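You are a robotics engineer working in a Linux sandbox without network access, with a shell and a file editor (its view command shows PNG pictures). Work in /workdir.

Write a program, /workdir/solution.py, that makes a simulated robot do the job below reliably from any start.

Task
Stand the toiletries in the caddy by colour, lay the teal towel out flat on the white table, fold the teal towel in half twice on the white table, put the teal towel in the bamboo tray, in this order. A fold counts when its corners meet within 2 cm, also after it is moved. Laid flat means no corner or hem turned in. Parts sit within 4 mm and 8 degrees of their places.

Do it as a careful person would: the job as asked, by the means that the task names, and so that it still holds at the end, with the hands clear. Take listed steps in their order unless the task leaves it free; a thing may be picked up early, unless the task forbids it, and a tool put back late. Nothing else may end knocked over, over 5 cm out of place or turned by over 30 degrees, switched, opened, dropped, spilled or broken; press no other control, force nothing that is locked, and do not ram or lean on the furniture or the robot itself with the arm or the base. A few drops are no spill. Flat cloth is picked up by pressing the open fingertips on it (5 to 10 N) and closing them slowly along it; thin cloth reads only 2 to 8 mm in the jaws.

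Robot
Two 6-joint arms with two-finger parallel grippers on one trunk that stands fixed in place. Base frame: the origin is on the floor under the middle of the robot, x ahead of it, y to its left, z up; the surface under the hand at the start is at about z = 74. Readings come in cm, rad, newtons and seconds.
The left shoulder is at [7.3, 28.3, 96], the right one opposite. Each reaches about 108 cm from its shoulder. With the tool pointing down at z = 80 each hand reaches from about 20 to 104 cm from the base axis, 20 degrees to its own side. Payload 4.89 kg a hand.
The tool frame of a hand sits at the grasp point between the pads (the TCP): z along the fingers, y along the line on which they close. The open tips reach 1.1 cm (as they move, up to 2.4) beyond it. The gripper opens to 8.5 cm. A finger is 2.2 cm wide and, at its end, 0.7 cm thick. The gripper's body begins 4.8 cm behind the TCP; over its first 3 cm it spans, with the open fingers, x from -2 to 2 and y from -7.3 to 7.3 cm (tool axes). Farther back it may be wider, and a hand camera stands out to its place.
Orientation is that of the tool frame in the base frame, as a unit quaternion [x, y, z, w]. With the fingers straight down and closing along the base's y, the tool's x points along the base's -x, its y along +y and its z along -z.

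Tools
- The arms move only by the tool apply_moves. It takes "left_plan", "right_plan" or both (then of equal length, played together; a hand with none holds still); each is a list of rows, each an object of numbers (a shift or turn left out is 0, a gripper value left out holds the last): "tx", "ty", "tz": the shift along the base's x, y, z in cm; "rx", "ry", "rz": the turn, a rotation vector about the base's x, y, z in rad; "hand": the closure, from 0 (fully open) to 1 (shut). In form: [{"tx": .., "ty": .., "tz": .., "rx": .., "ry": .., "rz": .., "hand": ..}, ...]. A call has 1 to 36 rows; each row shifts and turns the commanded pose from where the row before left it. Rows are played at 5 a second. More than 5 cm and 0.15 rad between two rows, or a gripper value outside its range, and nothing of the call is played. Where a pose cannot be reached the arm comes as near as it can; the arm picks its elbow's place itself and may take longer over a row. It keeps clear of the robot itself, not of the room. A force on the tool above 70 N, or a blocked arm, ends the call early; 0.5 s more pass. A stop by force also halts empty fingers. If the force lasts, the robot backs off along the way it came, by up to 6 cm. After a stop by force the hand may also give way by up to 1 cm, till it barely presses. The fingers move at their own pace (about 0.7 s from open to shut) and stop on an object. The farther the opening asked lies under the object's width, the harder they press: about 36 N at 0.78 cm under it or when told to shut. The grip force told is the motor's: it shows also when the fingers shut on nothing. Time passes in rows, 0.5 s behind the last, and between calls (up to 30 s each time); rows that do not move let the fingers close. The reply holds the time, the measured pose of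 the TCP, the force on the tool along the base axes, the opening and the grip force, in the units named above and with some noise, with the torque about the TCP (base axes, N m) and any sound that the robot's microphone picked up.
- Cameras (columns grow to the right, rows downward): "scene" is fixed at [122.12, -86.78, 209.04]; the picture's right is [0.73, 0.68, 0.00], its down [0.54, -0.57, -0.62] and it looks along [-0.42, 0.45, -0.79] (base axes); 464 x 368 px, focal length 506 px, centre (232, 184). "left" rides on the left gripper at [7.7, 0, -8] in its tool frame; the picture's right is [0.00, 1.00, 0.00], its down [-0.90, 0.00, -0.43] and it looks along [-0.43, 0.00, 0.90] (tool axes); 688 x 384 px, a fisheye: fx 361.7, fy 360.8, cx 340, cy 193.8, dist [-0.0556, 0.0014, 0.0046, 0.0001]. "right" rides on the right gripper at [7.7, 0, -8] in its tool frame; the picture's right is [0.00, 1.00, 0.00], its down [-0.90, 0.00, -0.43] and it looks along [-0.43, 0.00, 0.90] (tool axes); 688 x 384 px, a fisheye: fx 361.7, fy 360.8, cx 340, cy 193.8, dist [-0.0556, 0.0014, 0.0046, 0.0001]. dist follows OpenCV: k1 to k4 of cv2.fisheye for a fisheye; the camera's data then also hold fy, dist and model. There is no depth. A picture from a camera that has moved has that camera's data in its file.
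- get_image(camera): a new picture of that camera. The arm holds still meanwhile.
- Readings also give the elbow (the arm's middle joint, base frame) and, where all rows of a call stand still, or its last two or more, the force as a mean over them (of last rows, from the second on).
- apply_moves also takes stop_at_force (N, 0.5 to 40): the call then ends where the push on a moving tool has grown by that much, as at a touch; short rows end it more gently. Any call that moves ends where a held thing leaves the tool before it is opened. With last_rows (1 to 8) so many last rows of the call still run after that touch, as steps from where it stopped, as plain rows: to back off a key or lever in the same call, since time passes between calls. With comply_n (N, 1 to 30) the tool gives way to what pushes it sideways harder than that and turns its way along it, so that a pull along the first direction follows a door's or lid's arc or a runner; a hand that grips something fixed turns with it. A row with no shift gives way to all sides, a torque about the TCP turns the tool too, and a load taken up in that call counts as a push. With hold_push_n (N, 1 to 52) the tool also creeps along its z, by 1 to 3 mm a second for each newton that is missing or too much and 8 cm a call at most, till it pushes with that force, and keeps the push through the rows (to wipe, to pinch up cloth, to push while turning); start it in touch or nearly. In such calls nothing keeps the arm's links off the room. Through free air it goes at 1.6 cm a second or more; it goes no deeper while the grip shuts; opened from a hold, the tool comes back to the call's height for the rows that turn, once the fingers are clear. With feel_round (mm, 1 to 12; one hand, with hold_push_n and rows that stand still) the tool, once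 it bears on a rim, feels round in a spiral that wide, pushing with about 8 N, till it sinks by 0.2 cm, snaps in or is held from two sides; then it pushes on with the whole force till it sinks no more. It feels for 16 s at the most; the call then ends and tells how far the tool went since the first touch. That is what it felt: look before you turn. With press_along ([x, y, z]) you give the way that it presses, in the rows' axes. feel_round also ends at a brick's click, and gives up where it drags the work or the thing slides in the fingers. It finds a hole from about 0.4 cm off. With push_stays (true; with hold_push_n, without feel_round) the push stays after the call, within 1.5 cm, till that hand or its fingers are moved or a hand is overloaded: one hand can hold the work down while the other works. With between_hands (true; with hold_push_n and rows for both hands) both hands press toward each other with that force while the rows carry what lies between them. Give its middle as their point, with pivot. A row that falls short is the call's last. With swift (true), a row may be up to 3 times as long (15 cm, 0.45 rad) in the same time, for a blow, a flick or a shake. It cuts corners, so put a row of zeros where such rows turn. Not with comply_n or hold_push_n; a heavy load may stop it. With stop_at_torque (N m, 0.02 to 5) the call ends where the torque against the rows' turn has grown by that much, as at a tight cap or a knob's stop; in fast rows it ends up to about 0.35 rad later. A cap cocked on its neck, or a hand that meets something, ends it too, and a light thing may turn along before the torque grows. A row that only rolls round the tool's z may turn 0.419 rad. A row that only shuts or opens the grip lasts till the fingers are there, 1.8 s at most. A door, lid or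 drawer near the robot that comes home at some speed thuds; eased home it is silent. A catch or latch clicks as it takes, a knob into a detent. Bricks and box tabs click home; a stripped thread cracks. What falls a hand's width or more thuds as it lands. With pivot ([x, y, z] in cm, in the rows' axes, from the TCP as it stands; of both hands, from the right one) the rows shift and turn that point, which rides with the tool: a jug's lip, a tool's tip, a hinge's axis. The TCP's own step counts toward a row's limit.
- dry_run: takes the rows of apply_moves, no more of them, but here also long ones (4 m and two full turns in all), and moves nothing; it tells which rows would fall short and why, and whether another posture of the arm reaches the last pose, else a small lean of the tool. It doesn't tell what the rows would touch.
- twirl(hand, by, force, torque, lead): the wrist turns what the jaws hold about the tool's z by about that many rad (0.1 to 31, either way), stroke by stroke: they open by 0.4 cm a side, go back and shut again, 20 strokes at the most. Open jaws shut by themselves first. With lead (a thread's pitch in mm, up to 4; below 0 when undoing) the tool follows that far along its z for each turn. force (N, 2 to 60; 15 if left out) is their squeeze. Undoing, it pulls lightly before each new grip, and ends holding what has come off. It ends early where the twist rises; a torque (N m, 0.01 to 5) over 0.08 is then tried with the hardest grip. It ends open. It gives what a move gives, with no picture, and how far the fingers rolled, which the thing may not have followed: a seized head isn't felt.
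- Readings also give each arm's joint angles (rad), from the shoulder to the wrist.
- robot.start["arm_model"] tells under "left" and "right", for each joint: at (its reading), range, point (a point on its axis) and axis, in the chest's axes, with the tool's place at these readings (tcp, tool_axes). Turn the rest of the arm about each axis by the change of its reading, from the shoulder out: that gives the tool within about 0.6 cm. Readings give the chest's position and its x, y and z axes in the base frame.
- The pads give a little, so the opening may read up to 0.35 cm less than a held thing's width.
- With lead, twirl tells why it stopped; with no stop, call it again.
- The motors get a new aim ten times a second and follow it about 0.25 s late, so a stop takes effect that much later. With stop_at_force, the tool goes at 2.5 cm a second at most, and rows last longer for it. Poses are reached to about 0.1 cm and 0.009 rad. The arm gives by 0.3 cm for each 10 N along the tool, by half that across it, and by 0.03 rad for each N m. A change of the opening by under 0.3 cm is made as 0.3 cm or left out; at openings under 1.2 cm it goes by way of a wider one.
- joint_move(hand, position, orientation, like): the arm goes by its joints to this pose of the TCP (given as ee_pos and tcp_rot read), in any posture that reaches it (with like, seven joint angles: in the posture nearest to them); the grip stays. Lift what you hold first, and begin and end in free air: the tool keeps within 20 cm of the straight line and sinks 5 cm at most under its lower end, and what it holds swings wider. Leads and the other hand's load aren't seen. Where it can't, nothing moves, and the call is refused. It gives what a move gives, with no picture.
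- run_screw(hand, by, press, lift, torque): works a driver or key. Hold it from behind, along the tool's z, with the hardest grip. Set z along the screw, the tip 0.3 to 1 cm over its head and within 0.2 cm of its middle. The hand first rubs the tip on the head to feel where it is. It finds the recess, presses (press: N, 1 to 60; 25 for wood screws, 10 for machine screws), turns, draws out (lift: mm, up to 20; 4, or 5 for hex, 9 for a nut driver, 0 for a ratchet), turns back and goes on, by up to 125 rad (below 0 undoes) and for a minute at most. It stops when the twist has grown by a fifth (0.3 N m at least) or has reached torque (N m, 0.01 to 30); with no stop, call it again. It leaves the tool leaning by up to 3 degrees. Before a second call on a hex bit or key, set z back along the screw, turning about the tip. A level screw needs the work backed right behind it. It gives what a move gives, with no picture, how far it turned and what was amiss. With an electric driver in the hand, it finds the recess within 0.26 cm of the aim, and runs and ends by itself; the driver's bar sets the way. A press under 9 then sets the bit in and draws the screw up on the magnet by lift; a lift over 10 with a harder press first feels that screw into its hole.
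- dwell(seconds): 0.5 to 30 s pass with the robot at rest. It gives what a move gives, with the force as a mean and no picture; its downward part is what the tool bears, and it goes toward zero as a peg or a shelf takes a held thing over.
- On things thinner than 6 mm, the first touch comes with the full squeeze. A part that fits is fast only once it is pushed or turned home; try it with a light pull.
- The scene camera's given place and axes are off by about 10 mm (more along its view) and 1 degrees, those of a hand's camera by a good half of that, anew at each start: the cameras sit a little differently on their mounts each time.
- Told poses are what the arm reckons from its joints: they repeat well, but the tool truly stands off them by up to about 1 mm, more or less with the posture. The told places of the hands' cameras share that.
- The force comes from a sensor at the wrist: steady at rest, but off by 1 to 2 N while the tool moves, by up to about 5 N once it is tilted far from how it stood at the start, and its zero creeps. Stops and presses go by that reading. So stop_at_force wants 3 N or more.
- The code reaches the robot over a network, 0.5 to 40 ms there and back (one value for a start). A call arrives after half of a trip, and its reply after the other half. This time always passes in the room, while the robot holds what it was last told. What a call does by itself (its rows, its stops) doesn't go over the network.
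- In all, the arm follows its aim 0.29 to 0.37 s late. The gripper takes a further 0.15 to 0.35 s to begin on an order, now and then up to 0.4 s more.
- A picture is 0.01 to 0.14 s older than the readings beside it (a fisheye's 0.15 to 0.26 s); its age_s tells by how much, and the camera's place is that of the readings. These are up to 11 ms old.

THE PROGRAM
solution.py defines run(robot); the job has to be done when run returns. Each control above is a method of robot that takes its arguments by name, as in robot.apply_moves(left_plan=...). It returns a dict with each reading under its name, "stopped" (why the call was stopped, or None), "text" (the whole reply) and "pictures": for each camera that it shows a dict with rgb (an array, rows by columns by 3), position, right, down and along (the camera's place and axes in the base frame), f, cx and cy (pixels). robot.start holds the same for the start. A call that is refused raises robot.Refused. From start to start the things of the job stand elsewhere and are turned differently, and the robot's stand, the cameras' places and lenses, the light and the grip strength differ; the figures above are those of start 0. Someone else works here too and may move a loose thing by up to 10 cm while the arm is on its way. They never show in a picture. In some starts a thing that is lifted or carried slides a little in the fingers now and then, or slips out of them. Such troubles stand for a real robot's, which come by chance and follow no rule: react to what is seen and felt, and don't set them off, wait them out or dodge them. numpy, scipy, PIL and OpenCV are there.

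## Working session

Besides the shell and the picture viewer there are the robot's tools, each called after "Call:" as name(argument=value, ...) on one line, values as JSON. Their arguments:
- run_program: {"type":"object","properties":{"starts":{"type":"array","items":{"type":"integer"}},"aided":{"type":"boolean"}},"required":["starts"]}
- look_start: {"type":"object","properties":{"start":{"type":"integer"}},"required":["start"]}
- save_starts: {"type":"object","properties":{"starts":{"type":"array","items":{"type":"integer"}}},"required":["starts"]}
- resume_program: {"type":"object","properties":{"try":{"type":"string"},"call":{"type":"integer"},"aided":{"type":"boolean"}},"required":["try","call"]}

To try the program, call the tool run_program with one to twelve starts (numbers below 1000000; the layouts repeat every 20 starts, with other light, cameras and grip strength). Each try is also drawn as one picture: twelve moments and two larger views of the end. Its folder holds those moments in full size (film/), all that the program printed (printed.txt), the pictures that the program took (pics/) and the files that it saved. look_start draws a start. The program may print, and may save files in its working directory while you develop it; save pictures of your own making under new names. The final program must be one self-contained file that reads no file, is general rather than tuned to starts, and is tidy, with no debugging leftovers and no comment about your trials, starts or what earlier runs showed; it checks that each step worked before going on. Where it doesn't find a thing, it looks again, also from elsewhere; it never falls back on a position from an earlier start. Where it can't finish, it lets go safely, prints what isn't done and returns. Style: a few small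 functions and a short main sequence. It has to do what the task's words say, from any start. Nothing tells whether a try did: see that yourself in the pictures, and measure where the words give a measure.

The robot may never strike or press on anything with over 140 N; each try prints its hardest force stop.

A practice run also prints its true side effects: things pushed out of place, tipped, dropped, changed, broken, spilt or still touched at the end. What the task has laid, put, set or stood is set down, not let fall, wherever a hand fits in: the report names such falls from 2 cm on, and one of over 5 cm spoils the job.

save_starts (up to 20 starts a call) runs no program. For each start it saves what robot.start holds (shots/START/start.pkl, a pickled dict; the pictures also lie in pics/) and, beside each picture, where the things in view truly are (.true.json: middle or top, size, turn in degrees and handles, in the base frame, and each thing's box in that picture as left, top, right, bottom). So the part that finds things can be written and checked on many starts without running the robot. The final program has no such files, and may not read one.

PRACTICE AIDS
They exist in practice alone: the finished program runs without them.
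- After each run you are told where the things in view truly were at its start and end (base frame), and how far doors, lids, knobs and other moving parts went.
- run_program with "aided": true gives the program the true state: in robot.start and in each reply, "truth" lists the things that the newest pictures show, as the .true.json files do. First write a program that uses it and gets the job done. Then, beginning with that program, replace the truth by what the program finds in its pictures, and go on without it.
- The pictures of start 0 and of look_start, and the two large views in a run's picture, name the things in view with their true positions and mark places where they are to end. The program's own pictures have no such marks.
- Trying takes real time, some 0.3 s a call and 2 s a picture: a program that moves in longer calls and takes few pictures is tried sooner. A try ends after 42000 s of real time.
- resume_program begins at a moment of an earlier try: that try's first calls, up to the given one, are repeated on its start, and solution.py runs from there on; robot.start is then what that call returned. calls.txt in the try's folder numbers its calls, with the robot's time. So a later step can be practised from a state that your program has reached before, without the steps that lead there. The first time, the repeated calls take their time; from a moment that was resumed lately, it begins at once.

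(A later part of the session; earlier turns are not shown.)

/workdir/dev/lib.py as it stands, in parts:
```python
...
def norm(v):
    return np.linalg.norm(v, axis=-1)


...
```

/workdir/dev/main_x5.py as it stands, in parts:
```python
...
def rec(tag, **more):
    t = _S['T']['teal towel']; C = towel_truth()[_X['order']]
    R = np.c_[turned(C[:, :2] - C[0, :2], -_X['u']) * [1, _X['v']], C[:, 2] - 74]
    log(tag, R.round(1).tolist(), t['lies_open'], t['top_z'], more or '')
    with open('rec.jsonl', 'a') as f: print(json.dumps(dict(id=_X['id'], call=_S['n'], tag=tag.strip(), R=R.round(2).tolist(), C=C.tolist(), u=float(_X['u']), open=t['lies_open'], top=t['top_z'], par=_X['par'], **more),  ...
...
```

Call:
run_program(starts=[8,9,10,11,12,13,14,15,16,17,18,19], aided=true)

```text
start 8: the program ran to its end; ended at 1503 s after 1000 calls; force stops 0; side effects: none; picture: runs/013_start8/film.png
truly, at the start (base frame, cm): caddy middle [35.8, 46.2, 75.8], turned 89.0 degrees; shampoo miniature middle [56.0, 31.4, 79.0], turned -55.0 degrees; shower gel miniature middle [67.6, 39.0, 78.6], turned 170.0 degrees; lotion miniature middle [56.3, 41.3, 78.4], turned 75.0 degrees; after-sun miniature middle [56.5, 21.2, 78.2], turned 27.0 degrees; wrapped soap middle [62.9, 25.0, 77.3], turned 135.0 degrees; teal towel middle [43.8, -6.0, 75.9], its own corners [[42.8, 5.7, 74.6], [36.5, -2.3, 74.8], [29.7, -15.5, 74.4], [46.7, 2.1, 79.3]], 30% lying open; white table top [60.0, 0.0, 74.0], turned -90.0 degrees; bamboo tray top [45.0, -37.5, 74.5], turned -90.0 degrees; round vase middle [85.0, 45.0, 81.6], turned -90.0 degrees
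truly, at the end (base frame, cm): caddy middle [35.8, 46.2, 75.8], turned 89.0 degrees; shampoo miniature middle [35.5, 36.3, 79.8], turned -54.0 degrees; shower gel miniature middle [35.7, 41.2, 79.4], turned 169.0 degrees; lotion miniature middle [35.8, 46.1, 79.2], turned 136.0 degrees; after-sun miniature middle [36.0, 51.2, 79.0], turned 26.0 degrees; wrapped soap middle [36.1, 56.2, 78.1], turned -92.0 degrees; teal towel middle [45.1, -37.3, 76.4], its own corners [[51.5, -30.2, 75.4], [50.9, -28.3, 75.2], [49.8, -30.1, 76.5], [51.0, -30.5, 74.8]], 22% lying open; white table top [60.0, 0.0, 74.0], turned -90.0 degrees; bamboo tray top [45.0, -37.5, 74.5], turned -90.0 degrees; bamboo tray middle [45.0, -37.5, 75.2], turned -90.0 degrees

start 9: the program ran to its end; ended at 1510 s after 917 calls; force stops 0; side effects: none; picture: runs/013_start9/film.png
truly, at the start (base frame, cm): caddy middle [35.2, 35.1, 75.8], turned 106.0 degrees; shampoo miniature middle [63.5, 26.8, 79.0], turned -115.0 degrees; shower gel miniature middle [47.3, 28.2, 78.6], turned -176.0 degrees; lotion miniature middle [65.3, 3.9, 78.4], turned -140.0 degrees; after-sun miniature middle [42.8, 18.2, 78.2], turned -154.0 degrees; wrapped soap middle [63.3, 33.5, 77.3], turned -149.0 degrees; teal towel middle [46.4, -16.4, 76.1], its own corners [[43.0, -6.1, 74.5], [38.8, -16.0, 74.4], [35.8, -27.0, 74.7], [47.7, -9.1, 79.5]], 27% lying open; white table top [60.0, -10.0, 74.0], turned -90.0 degrees; bamboo tray top [45.0, -47.5, 74.5], turned -90.0 degrees; round vase middle [85.0, 35.0, 81.6], turned -90.0 degrees
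truly, at the end (base frame, cm): caddy middle [35.2, 35.1, 75.8], turned 106.0 degrees; shampoo miniature middle [38.1, 25.5, 79.8], turned -115.0 degrees; shower gel miniature middle [36.6, 30.3, 79.4], turned -175.0 degrees; lotion miniature middle [35.2, 35.1, 79.2], turned -145.0 degrees; after-sun miniature middle [33.9, 40.0, 79.0], turned -150.0 degrees; wrapped soap middle [32.4, 44.7, 78.1], turned -74.0 degrees; teal towel middle [43.7, -47.5, 75.8], its own corners [[55.0, -53.9, 75.5], [52.1, -54.1, 76.6], [53.3, -53.8, 74.8], [53.3, -54.8, 75.4]], 27% lying open; white table top [60.0, -10.0, 74.0], turned -90.0 degrees; bamboo tray top [45.0, -47.5, 74.5], turned -90.0 degrees; bamboo tray middle [45.0, -47.5, 75.2], turned -90.0 degrees

start 10: the program ran to its end; ended at 1493 s after 899 calls; force stops 0; side effects: none; picture: runs/013_start10/film.png
truly, at the start (base frame, cm): caddy middle [32.8, 34.5, 75.8], turned -57.0 degrees; shampoo miniature middle [49.3, 25.9, 79.0], turned 122.0 degrees; shower gel miniature middle [60.6, 50.1, 78.6], turned 114.0 degrees; lotion miniature middle [60.3, 26.2, 78.4], turned 161.0 degrees; after-sun miniature middle [46.0, 46.9, 78.2], turned -12.0 degrees; wrapped soap middle [51.9, 41.5, 77.3], turned 118.0 degrees; teal towel middle [41.7, -12.1, 76.2], its own corners [[33.9, -3.4, 74.5], [34.6, -14.9, 74.3], [37.7, -26.2, 76.3], [36.6, -3.6, 78.3]], 28% lying open; white table top [55.0, 0.0, 74.0], turned -90.0 degrees; bamboo tray top [40.0, -37.5, 74.5], turned -90.0 degrees; round vase middle [80.0, 45.0, 81.6], turned -90.0 degrees
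truly, at the end (base frame, cm): caddy middle [32.8, 34.5, 75.8], turned -57.0 degrees; shampoo miniature middle [27.3, 42.9, 79.8], turned 122.0 degrees; shower gel miniature middle [30.1, 38.7, 79.4], turned 115.0 degrees; lotion miniature middle [32.8, 34.4, 79.2], turned 161.0 degrees; after-sun miniature middle [35.5, 30.4, 79.0], turned -12.0 degrees; wrapped soap middle [38.2, 26.1, 78.1], turned 123.0 degrees; teal towel middle [28.7, -1.4, 75.4], its own corners [[24.3, -8.3, 77.8], [27.1, -7.6, 76.8], [18.7, -7.0, 74.2], [18.8, -7.5, 74.8]], 24% lying open; white table top [55.0, 0.0, 74.0], turned -90.0 degrees; bamboo tray top [40.0, -37.5, 74.5], turned -90.0 degrees

start 11: the program ran to its end; ended at 1280 s after 724 calls; force stops 0; side effects: none; picture: runs/013_start11/film.png
truly, at the start (base frame, cm): caddy middle [51.3, 38.1, 75.8], turned -1.0 degrees; shampoo miniature middle [61.9, 16.0, 79.0], turned -43.0 degrees; shower gel miniature middle [37.5, 20.9, 78.6], turned 82.0 degrees; lotion miniature middle [48.3, 48.9, 78.4], turned -52.0 degrees; after-sun miniature middle [76.3, 20.7, 78.2], turned -132.0 degrees; wrapped soap middle [80.5, 28.3, 77.3], turned 108.0 degrees; teal towel middle [49.0, -15.5, 76.2], its own corners [[43.5, -5.3, 74.5], [41.3, -16.5, 74.4], [41.2, -29.1, 74.6], [47.7, -8.2, 76.8]], 28% lying open; white table top [65.0, -5.0, 74.0], turned -90.0 degrees; bamboo tray top [50.0, -42.5, 74.5], turned -90.0 degrees; bamboo tray middle [50.0, -42.5, 75.2], turned -90.0 degrees
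truly, at the end (base frame, cm): caddy middle [51.3, 38.1, 75.8], turned -1.0 degrees; shampoo miniature middle [41.3, 38.3, 79.8], turned -43.0 degrees; shower gel miniature middle [46.4, 38.2, 79.4], turned 82.0 degrees; lotion miniature middle [51.4, 38.1, 79.2], turned -82.0 degrees; after-sun miniature middle [56.3, 37.9, 79.0], turned -132.0 degrees; wrapped soap middle [61.4, 37.9, 78.1], turned 179.0 degrees; teal towel middle [48.9, -42.5, 75.8], its own corners [[57.1, -49.9, 75.3], [59.1, -49.1, 74.8], [58.1, -48.7, 76.4], [59.6, -48.9, 75.4]], 26% lying open; white table top [65.0, -5.0, 74.0], turned -90.0 degrees; bamboo tray top [50.0, -42.5, 74.5], turned -90.0 degrees; bamboo tray middle [50.0, -42.5, 75.2], turned -90.0 degrees

start 12: the program ran to its end; ended at 1651 s after 994 calls; force stops 0; side effects: none; picture: runs/013_start12/film.png
truly, at the start (base frame, cm): caddy middle [41.6, 44.9, 75.8], turned -94.0 degrees; shampoo miniature middle [56.9, 37.8, 79.0], turned -107.0 degrees; shower gel miniature middle [69.2, 25.2, 78.6], turned -72.0 degrees; lotion miniature middle [43.2, 24.3, 78.4], turned 14.0 degrees; after-sun miniature middle [73.5, 46.3, 78.2], turned -161.0 degrees; wrapped soap middle [71.0, 18.6, 77.3], turned -175.0 degrees; teal towel middle [47.2, -4.0, 76.2], its own corners [[43.4, 6.6, 74.6], [39.3, -4.0, 74.4], [37.2, -15.6, 74.6], [48.4, 4.4, 78.3]], 28% lying open; white table top [65.0, 0.0, 74.0], turned -90.0 degrees; bamboo tray top [50.0, -37.5, 74.5], turned -90.0 degrees; bamboo tray middle [50.0, -37.5, 75.2], turned -90.0 degrees
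truly, at the end (base frame, cm): caddy middle [41.6, 44.9, 75.8], turned -94.0 degrees; shampoo miniature middle [42.2, 54.9, 79.8], turned -107.0 degrees; shower gel miniature middle [42.0, 50.0, 79.4], turned -19.0 degrees; lotion miniature middle [41.6, 45.0, 79.2], turned 70.0 degrees; after-sun miniature middle [41.3, 39.9, 79.0], turned -166.0 degrees; wrapped soap middle [41.0, 34.9, 78.1], turned 86.0 degrees; teal towel middle [48.9, -37.0, 75.8], its own corners [[60.2, -31.2, 75.9], [57.2, -31.2, 77.3], [60.4, -31.6, 74.8], [58.6, -30.6, 75.6]], 26% lying open; white table top [65.0, 0.0, 74.0], turned -90.0 degrees; bamboo tray top [50.0, -37.5, 74.5], turned -90.0 degrees; bamboo tray middle [50.0, -37.5, 75.2], turned -90.0 degrees

start 13: the program ran to its end; ended at 1485 s after 873 calls; force stops 0; side effects: none; picture: runs/013_start13/film.png
truly, at the start (base frame, cm): caddy middle [37.6, 19.9, 75.8], turned 90.0 degrees; shampoo miniature middle [70.8, 22.2, 79.0], turned -5.0 degrees; shower gel miniature middle [54.2, 38.2, 78.6], turned 139.0 degrees; lotion miniature middle [54.2, 13.8, 78.4], turned 4.0 degrees; after-sun miniature middle [28.5, 25.1, 78.2], turned 3.0 degrees; wrapped soap middle [62.9, 14.2, 77.3], turned -7.0 degrees; teal towel middle [41.0, -12.7, 76.1], its own corners [[37.1, -1.3, 74.6], [32.9, -10.7, 74.6], [32.2, -26.5, 74.3], [41.3, -4.1, 80.0]], 27% lying open; white table top [60.0, -10.0, 74.0], turned -90.0 degrees; bamboo tray top [45.0, -47.5, 74.5], turned -90.0 degrees; round vase middle [85.0, 35.0, 81.6], turned -90.0 degrees; bamboo tray middle [45.0, -47.5, 75.2], turned -90.0 degrees
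truly, at the end (base frame, cm): caddy middle [37.6, 19.9, 75.8], turned 90.0 degrees; shampoo miniature middle [37.6, 9.9, 79.8], turned -5.0 degrees; shower gel miniature middle [37.6, 15.0, 79.4], turned 139.0 degrees; lotion miniature middle [37.6, 20.0, 79.2], turned 4.0 degrees; after-sun miniature middle [37.6, 25.0, 79.0], turned 3.0 degrees; wrapped soap middle [37.5, 29.9, 78.1], turned -90.0 degrees; teal towel middle [46.9, -40.6, 76.2], its own corners [[60.0, -38.0, 77.3], [58.7, -41.4, 76.4], [59.2, -39.7, 77.0], [41.8, -58.2, 77.3]], 36% lying open; white table top [60.0, -10.0, 74.0], turned -90.0 degrees; bamboo tray top [45.0, -47.5, 74.5], turned -90.0 degrees; bamboo tray middle [45.0, -47.5, 75.2], turned -90.0 degrees

start 14: the program ran to its end; ended at 1296 s after 766 calls; force stops 0; side effects: none; picture: runs/013_start14/film.png
truly, at the start (base frame, cm): caddy middle [38.6, 25.8, 75.8], turned -98.0 degrees; shampoo miniature middle [49.2, 46.4, 79.0], turned 36.0 degrees; shower gel miniature middle [63.6, 18.8, 78.6], turned -164.0 degrees; lotion miniature middle [52.3, 23.4, 78.4], turned 63.0 degrees; after-sun miniature middle [50.7, 29.2, 78.2], turned -147.0 degrees; wrapped soap middle [71.9, 40.4, 77.3], turned -139.0 degrees; teal towel middle [46.5, -10.5, 76.0], its own corners [[44.8, 0.8, 74.5], [38.9, -7.9, 74.7], [33.7, -19.9, 74.4], [48.7, -2.3, 80.0]], 28% lying open; white table top [65.0, -5.0, 74.0], turned -90.0 degrees; bamboo tray top [50.0, -42.5, 74.5], turned -90.0 degrees; round vase middle [90.0, 40.0, 81.6], turned -90.0 degrees; bamboo tray middle [50.0, -42.5, 75.2], turned -90.0 degrees
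truly, at the end (base frame, cm): caddy middle [38.6, 25.8, 75.8], turned -98.0 degrees; shampoo miniature middle [40.0, 35.8, 79.8], turned -53.0 degrees; shower gel miniature middle [39.4, 30.8, 79.4], turned -104.0 degrees; lotion miniature middle [38.6, 25.8, 79.2], turned 123.0 degrees; after-sun miniature middle [37.9, 20.8, 79.0], turned -147.0 degrees; wrapped soap middle [37.2, 15.9, 78.1], turned -98.0 degrees; teal towel middle [49.6, -42.6, 76.1], its own corners [[57.2, -35.2, 75.3], [57.8, -35.4, 76.0], [56.5, -36.0, 76.6], [58.9, -37.0, 74.8]], 24% lying open; white table top [65.0, -5.0, 74.0], turned -90.0 degrees; bamboo tray top [50.0, -42.5, 74.5], turned -90.0 degrees; bamboo tray middle [50.0, -42.5, 75.2], turned -90.0 degrees

start 15: the program ran to its end; ended at 1493 s after 857 calls; force stops 0; side effects: none; picture: runs/013_start15/film.png
truly, at the start (base frame, cm): caddy middle [35.9, 23.6, 75.8], turned 73.0 degrees; shampoo miniature middle [43.0, 54.0, 79.0], turned -27.0 degrees; shower gel miniature middle [62.9, 21.8, 78.6], turned 152.0 degrees; lotion miniature middle [54.5, 48.1, 78.4], turned 148.0 degrees; after-sun miniature middle [63.9, 36.9, 78.2], turned -28.0 degrees; wrapped soap middle [48.6, 28.1, 77.3], turned -134.0 degrees; teal towel middle [42.4, -7.0, 76.1], its own corners [[43.0, 4.2, 74.3], [34.8, -3.6, 74.7], [28.5, -12.4, 74.3], [45.7, 0.1, 79.7]], 27% lying open; white table top [60.0, 0.0, 74.0], turned -90.0 degrees; bamboo tray top [45.0, -37.5, 74.5], turned -90.0 degrees; round vase middle [85.0, 45.0, 81.6], turned -90.0 degrees
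truly, at the end (base frame, cm): caddy middle [35.9, 23.6, 75.8], turned 73.0 degrees; shampoo miniature middle [32.9, 14.0, 79.8], turned 18.0 degrees; shower gel miniature middle [34.5, 18.9, 79.4], turned -163.0 degrees; lotion miniature middle [35.9, 23.6, 79.2], turned -166.0 degrees; after-sun miniature middle [37.5, 28.5, 79.0], turned 32.0 degrees; wrapped soap middle [39.0, 33.2, 78.1], turned -108.0 degrees; teal towel middle [46.1, -0.3, 75.3], its own corners [[32.9, -2.0, 74.6], [33.2, -0.9, 74.3], [50.5, -12.0, 74.3], [37.7, -3.2, 76.5]], 31% lying open; white table top [60.0, 0.0, 74.0], turned -90.0 degrees; bamboo tray top [45.0, -37.5, 74.5], turned -90.0 degrees

start 16: the program ran to its end; ended at 1517 s after 897 calls; force stops 0; side effects: none; picture: runs/013_start16/film.png
truly, at the start (base frame, cm): caddy middle [41.8, 47.5, 75.8], turned -91.0 degrees; shampoo miniature middle [77.9, 39.7, 79.0], turned 52.0 degrees; shower gel miniature middle [70.7, 54.0, 78.6], turned 146.0 degrees; lotion miniature middle [51.6, 29.8, 78.4], turned -58.0 degrees; after-sun miniature middle [33.8, 45.5, 78.2], turned 17.0 degrees; wrapped soap middle [50.2, 45.2, 77.3], turned 47.0 degrees; teal towel middle [49.8, 5.5, 76.3], its own corners [[45.8, 17.0, 74.5], [41.6, 7.5, 74.6], [41.2, -7.9, 74.9], [50.1, 14.2, 79.8]], 26% lying open; white table top [65.0, 5.0, 74.0], turned -90.0 degrees; bamboo tray top [50.0, -32.5, 74.5], turned -90.0 degrees; bamboo tray middle [50.0, -32.5, 75.2], turned -90.0 degrees
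truly, at the end (base frame, cm): caddy middle [41.8, 47.5, 75.8], turned -91.0 degrees; shampoo miniature middle [42.0, 57.4, 79.8], turned 127.0 degrees; shower gel miniature middle [42.0, 52.5, 79.4], turned 86.0 degrees; lotion miniature middle [41.7, 47.5, 79.2], turned 2.0 degrees; after-sun miniature middle [41.8, 42.5, 79.0], turned -14.0 degrees; wrapped soap middle [41.6, 37.5, 78.1], turned 88.0 degrees; teal towel middle [50.4, -33.1, 76.1], its own corners [[59.1, -27.5, 75.3], [59.4, -25.2, 74.8], [58.4, -27.2, 76.4], [58.6, -27.4, 74.8]], 25% lying open; white table top [65.0, 5.0, 74.0], turned -90.0 degrees; bamboo tray top [50.0, -32.5, 74.5], turned -90.0 degrees; bamboo tray middle [50.0, -32.5, 75.2], turned -90.0 degrees

start 17: the program ran to its end; ended at 1455 s after 867 calls; force stops 0; side effects: none; picture: runs/013_start17/film.png
truly, at the start (base frame, cm): caddy middle [39.9, 25.9, 75.8], turned 76.0 degrees; shampoo miniature middle [62.0, 23.1, 79.0], turned 150.0 degrees; shower gel miniature middle [51.2, 21.9, 78.6], turned 76.0 degrees; lotion miniature middle [57.8, 39.2, 78.4], turned 145.0 degrees; after-sun miniature middle [36.5, 51.5, 78.2], turned 94.0 degrees; wrapped soap middle [69.8, 41.1, 77.3], turned -163.0 degrees; teal towel middle [45.8, -7.4, 76.1], its own corners [[41.9, 4.0, 74.6], [37.6, -5.4, 74.6], [36.6, -21.0, 74.3], [45.8, 1.1, 80.1]], 28% lying open; white table top [60.0, 0.0, 74.0], turned -90.0 degrees; bamboo tray top [45.0, -37.5, 74.5], turned -90.0 degrees; round vase middle [85.0, 45.0, 81.6], turned -90.0 degrees; bamboo tray middle [45.0, -37.5, 75.2], turned -90.0 degrees
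truly, at the end (base frame, cm): caddy middle [39.9, 25.9, 75.8], turned 76.0 degrees; shampoo miniature middle [37.4, 16.2, 79.8], turned -151.0 degrees; shower gel miniature middle [38.7, 21.0, 79.4], turned 136.0 degrees; lotion miniature middle [39.9, 25.8, 79.2], turned -170.0 degrees; after-sun miniature middle [41.1, 30.7, 79.0], turned 154.0 degrees; wrapped soap middle [42.4, 35.6, 78.1], turned -104.0 degrees; teal towel middle [37.1, -4.5, 75.3], its own corners [[27.9, -12.0, 74.8], [28.5, -11.3, 74.3], [28.0, -10.8, 76.0], [26.9, -12.1, 75.2]], 26% lying open; white table top [60.0, 0.0, 74.0], turned -90.0 degrees; bamboo tray top [45.0, -37.5, 74.5], turned -90.0 degrees

start 18: the program ran to its end; ended at 1702 s after 1021 calls; force stops 0; side effects: none; picture: runs/013_start18/film.png
truly, at the start (base frame, cm): caddy middle [45.3, 37.3, 75.8], turned 89.0 degrees; shampoo miniature middle [63.8, 43.8, 79.0], turned -124.0 degrees; shower gel miniature middle [62.3, 27.2, 78.6], turned 53.0 degrees; lotion miniature middle [68.7, 8.4, 78.4], turned -4.0 degrees; after-sun miniature middle [41.3, 17.1, 78.2], turned 111.0 degrees; wrapped soap middle [74.8, 24.5, 77.3], turned -31.0 degrees; teal towel middle [49.2, -9.2, 76.1], its own corners [[43.7, 0.8, 74.5], [41.0, -10.1, 74.5], [40.0, -21.0, 74.6], [45.9, -1.0, 79.2]], 28% lying open; white table top [65.0, -5.0, 74.0], turned -90.0 degrees; bamboo tray top [50.0, -42.5, 74.5], turned -90.0 degrees; bamboo tray middle [50.0, -42.5, 75.2], turned -90.0 degrees
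truly, at the end (base frame, cm): caddy middle [45.3, 37.3, 75.8], turned 89.0 degrees; shampoo miniature middle [45.1, 27.2, 79.8], turned -123.0 degrees; shower gel miniature middle [45.2, 32.3, 79.4], turned 53.0 degrees; lotion miniature middle [45.3, 37.3, 79.2], turned -66.0 degrees; after-sun miniature middle [45.4, 42.3, 79.0], turned 111.0 degrees; wrapped soap middle [45.5, 47.3, 78.1], turned -92.0 degrees; teal towel middle [48.9, -42.4, 75.9], its own corners [[60.0, -48.6, 76.2], [57.0, -49.0, 76.8], [57.8, -48.8, 74.8], [57.6, -49.9, 74.8]], 26% lying open; white table top [65.0, -5.0, 74.0], turned -90.0 degrees; bamboo tray top [50.0, -42.5, 74.5], turned -90.0 degrees; bamboo tray middle [50.0, -42.5, 75.2], turned -90.0 degrees

start 19: the program ran to its end; ended at 1560 s after 910 calls; force stops 0; side effects: none; picture: runs/013_start19/film.png
truly, at the start (base frame, cm): caddy middle [36.2, 18.3, 75.8], turned 101.0 degrees; shampoo miniature middle [67.4, 18.5, 79.0], turned 14.0 degrees; shower gel miniature middle [33.1, 35.6, 78.6], turned 6.0 degrees; lotion miniature middle [38.4, 42.8, 78.4], turned 138.0 degrees; after-sun miniature middle [70.0, 11.6, 78.2], turned -110.0 degrees; wrapped soap middle [48.5, 31.6, 77.3], turned -83.0 degrees; teal towel middle [41.1, -14.2, 76.1], its own corners [[38.1, -2.3, 74.6], [33.4, -11.2, 74.7], [27.9, -25.6, 74.3], [42.5, -6.1, 80.1]], 28% lying open; white table top [60.0, -10.0, 74.0], turned -90.0 degrees; bamboo tray top [45.0, -47.5, 74.5], turned -90.0 degrees; round vase middle [85.0, 35.0, 81.6], turned -90.0 degrees; bamboo tray middle [45.0, -47.5, 75.2], turned -90.0 degrees
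truly, at the end (base frame, cm): caddy middle [36.2, 18.3, 75.8], turned 101.0 degrees; shampoo miniature middle [38.1, 8.5, 79.8], turned 14.0 degrees; shower gel miniature middle [37.2, 13.4, 79.4], turned 6.0 degrees; lotion miniature middle [36.3, 18.3, 79.2], turned 138.0 degrees; after-sun miniature middle [35.2, 23.2, 79.0], turned -110.0 degrees; wrapped soap middle [34.2, 28.2, 78.1], turned -78.0 degrees; teal towel middle [43.5, -47.3, 75.7], its own corners [[54.5, -52.5, 75.9], [51.4, -53.2, 76.6], [54.8, -53.1, 74.9], [53.4, -54.5, 75.7]], 27% lying open; white table top [60.0, -10.0, 74.0], turned -90.0 degrees; bamboo tray top [45.0, -47.5, 74.5], turned -90.0 degrees; bamboo tray middle [45.0, -47.5, 75.2], turned -90.0 degrees
```

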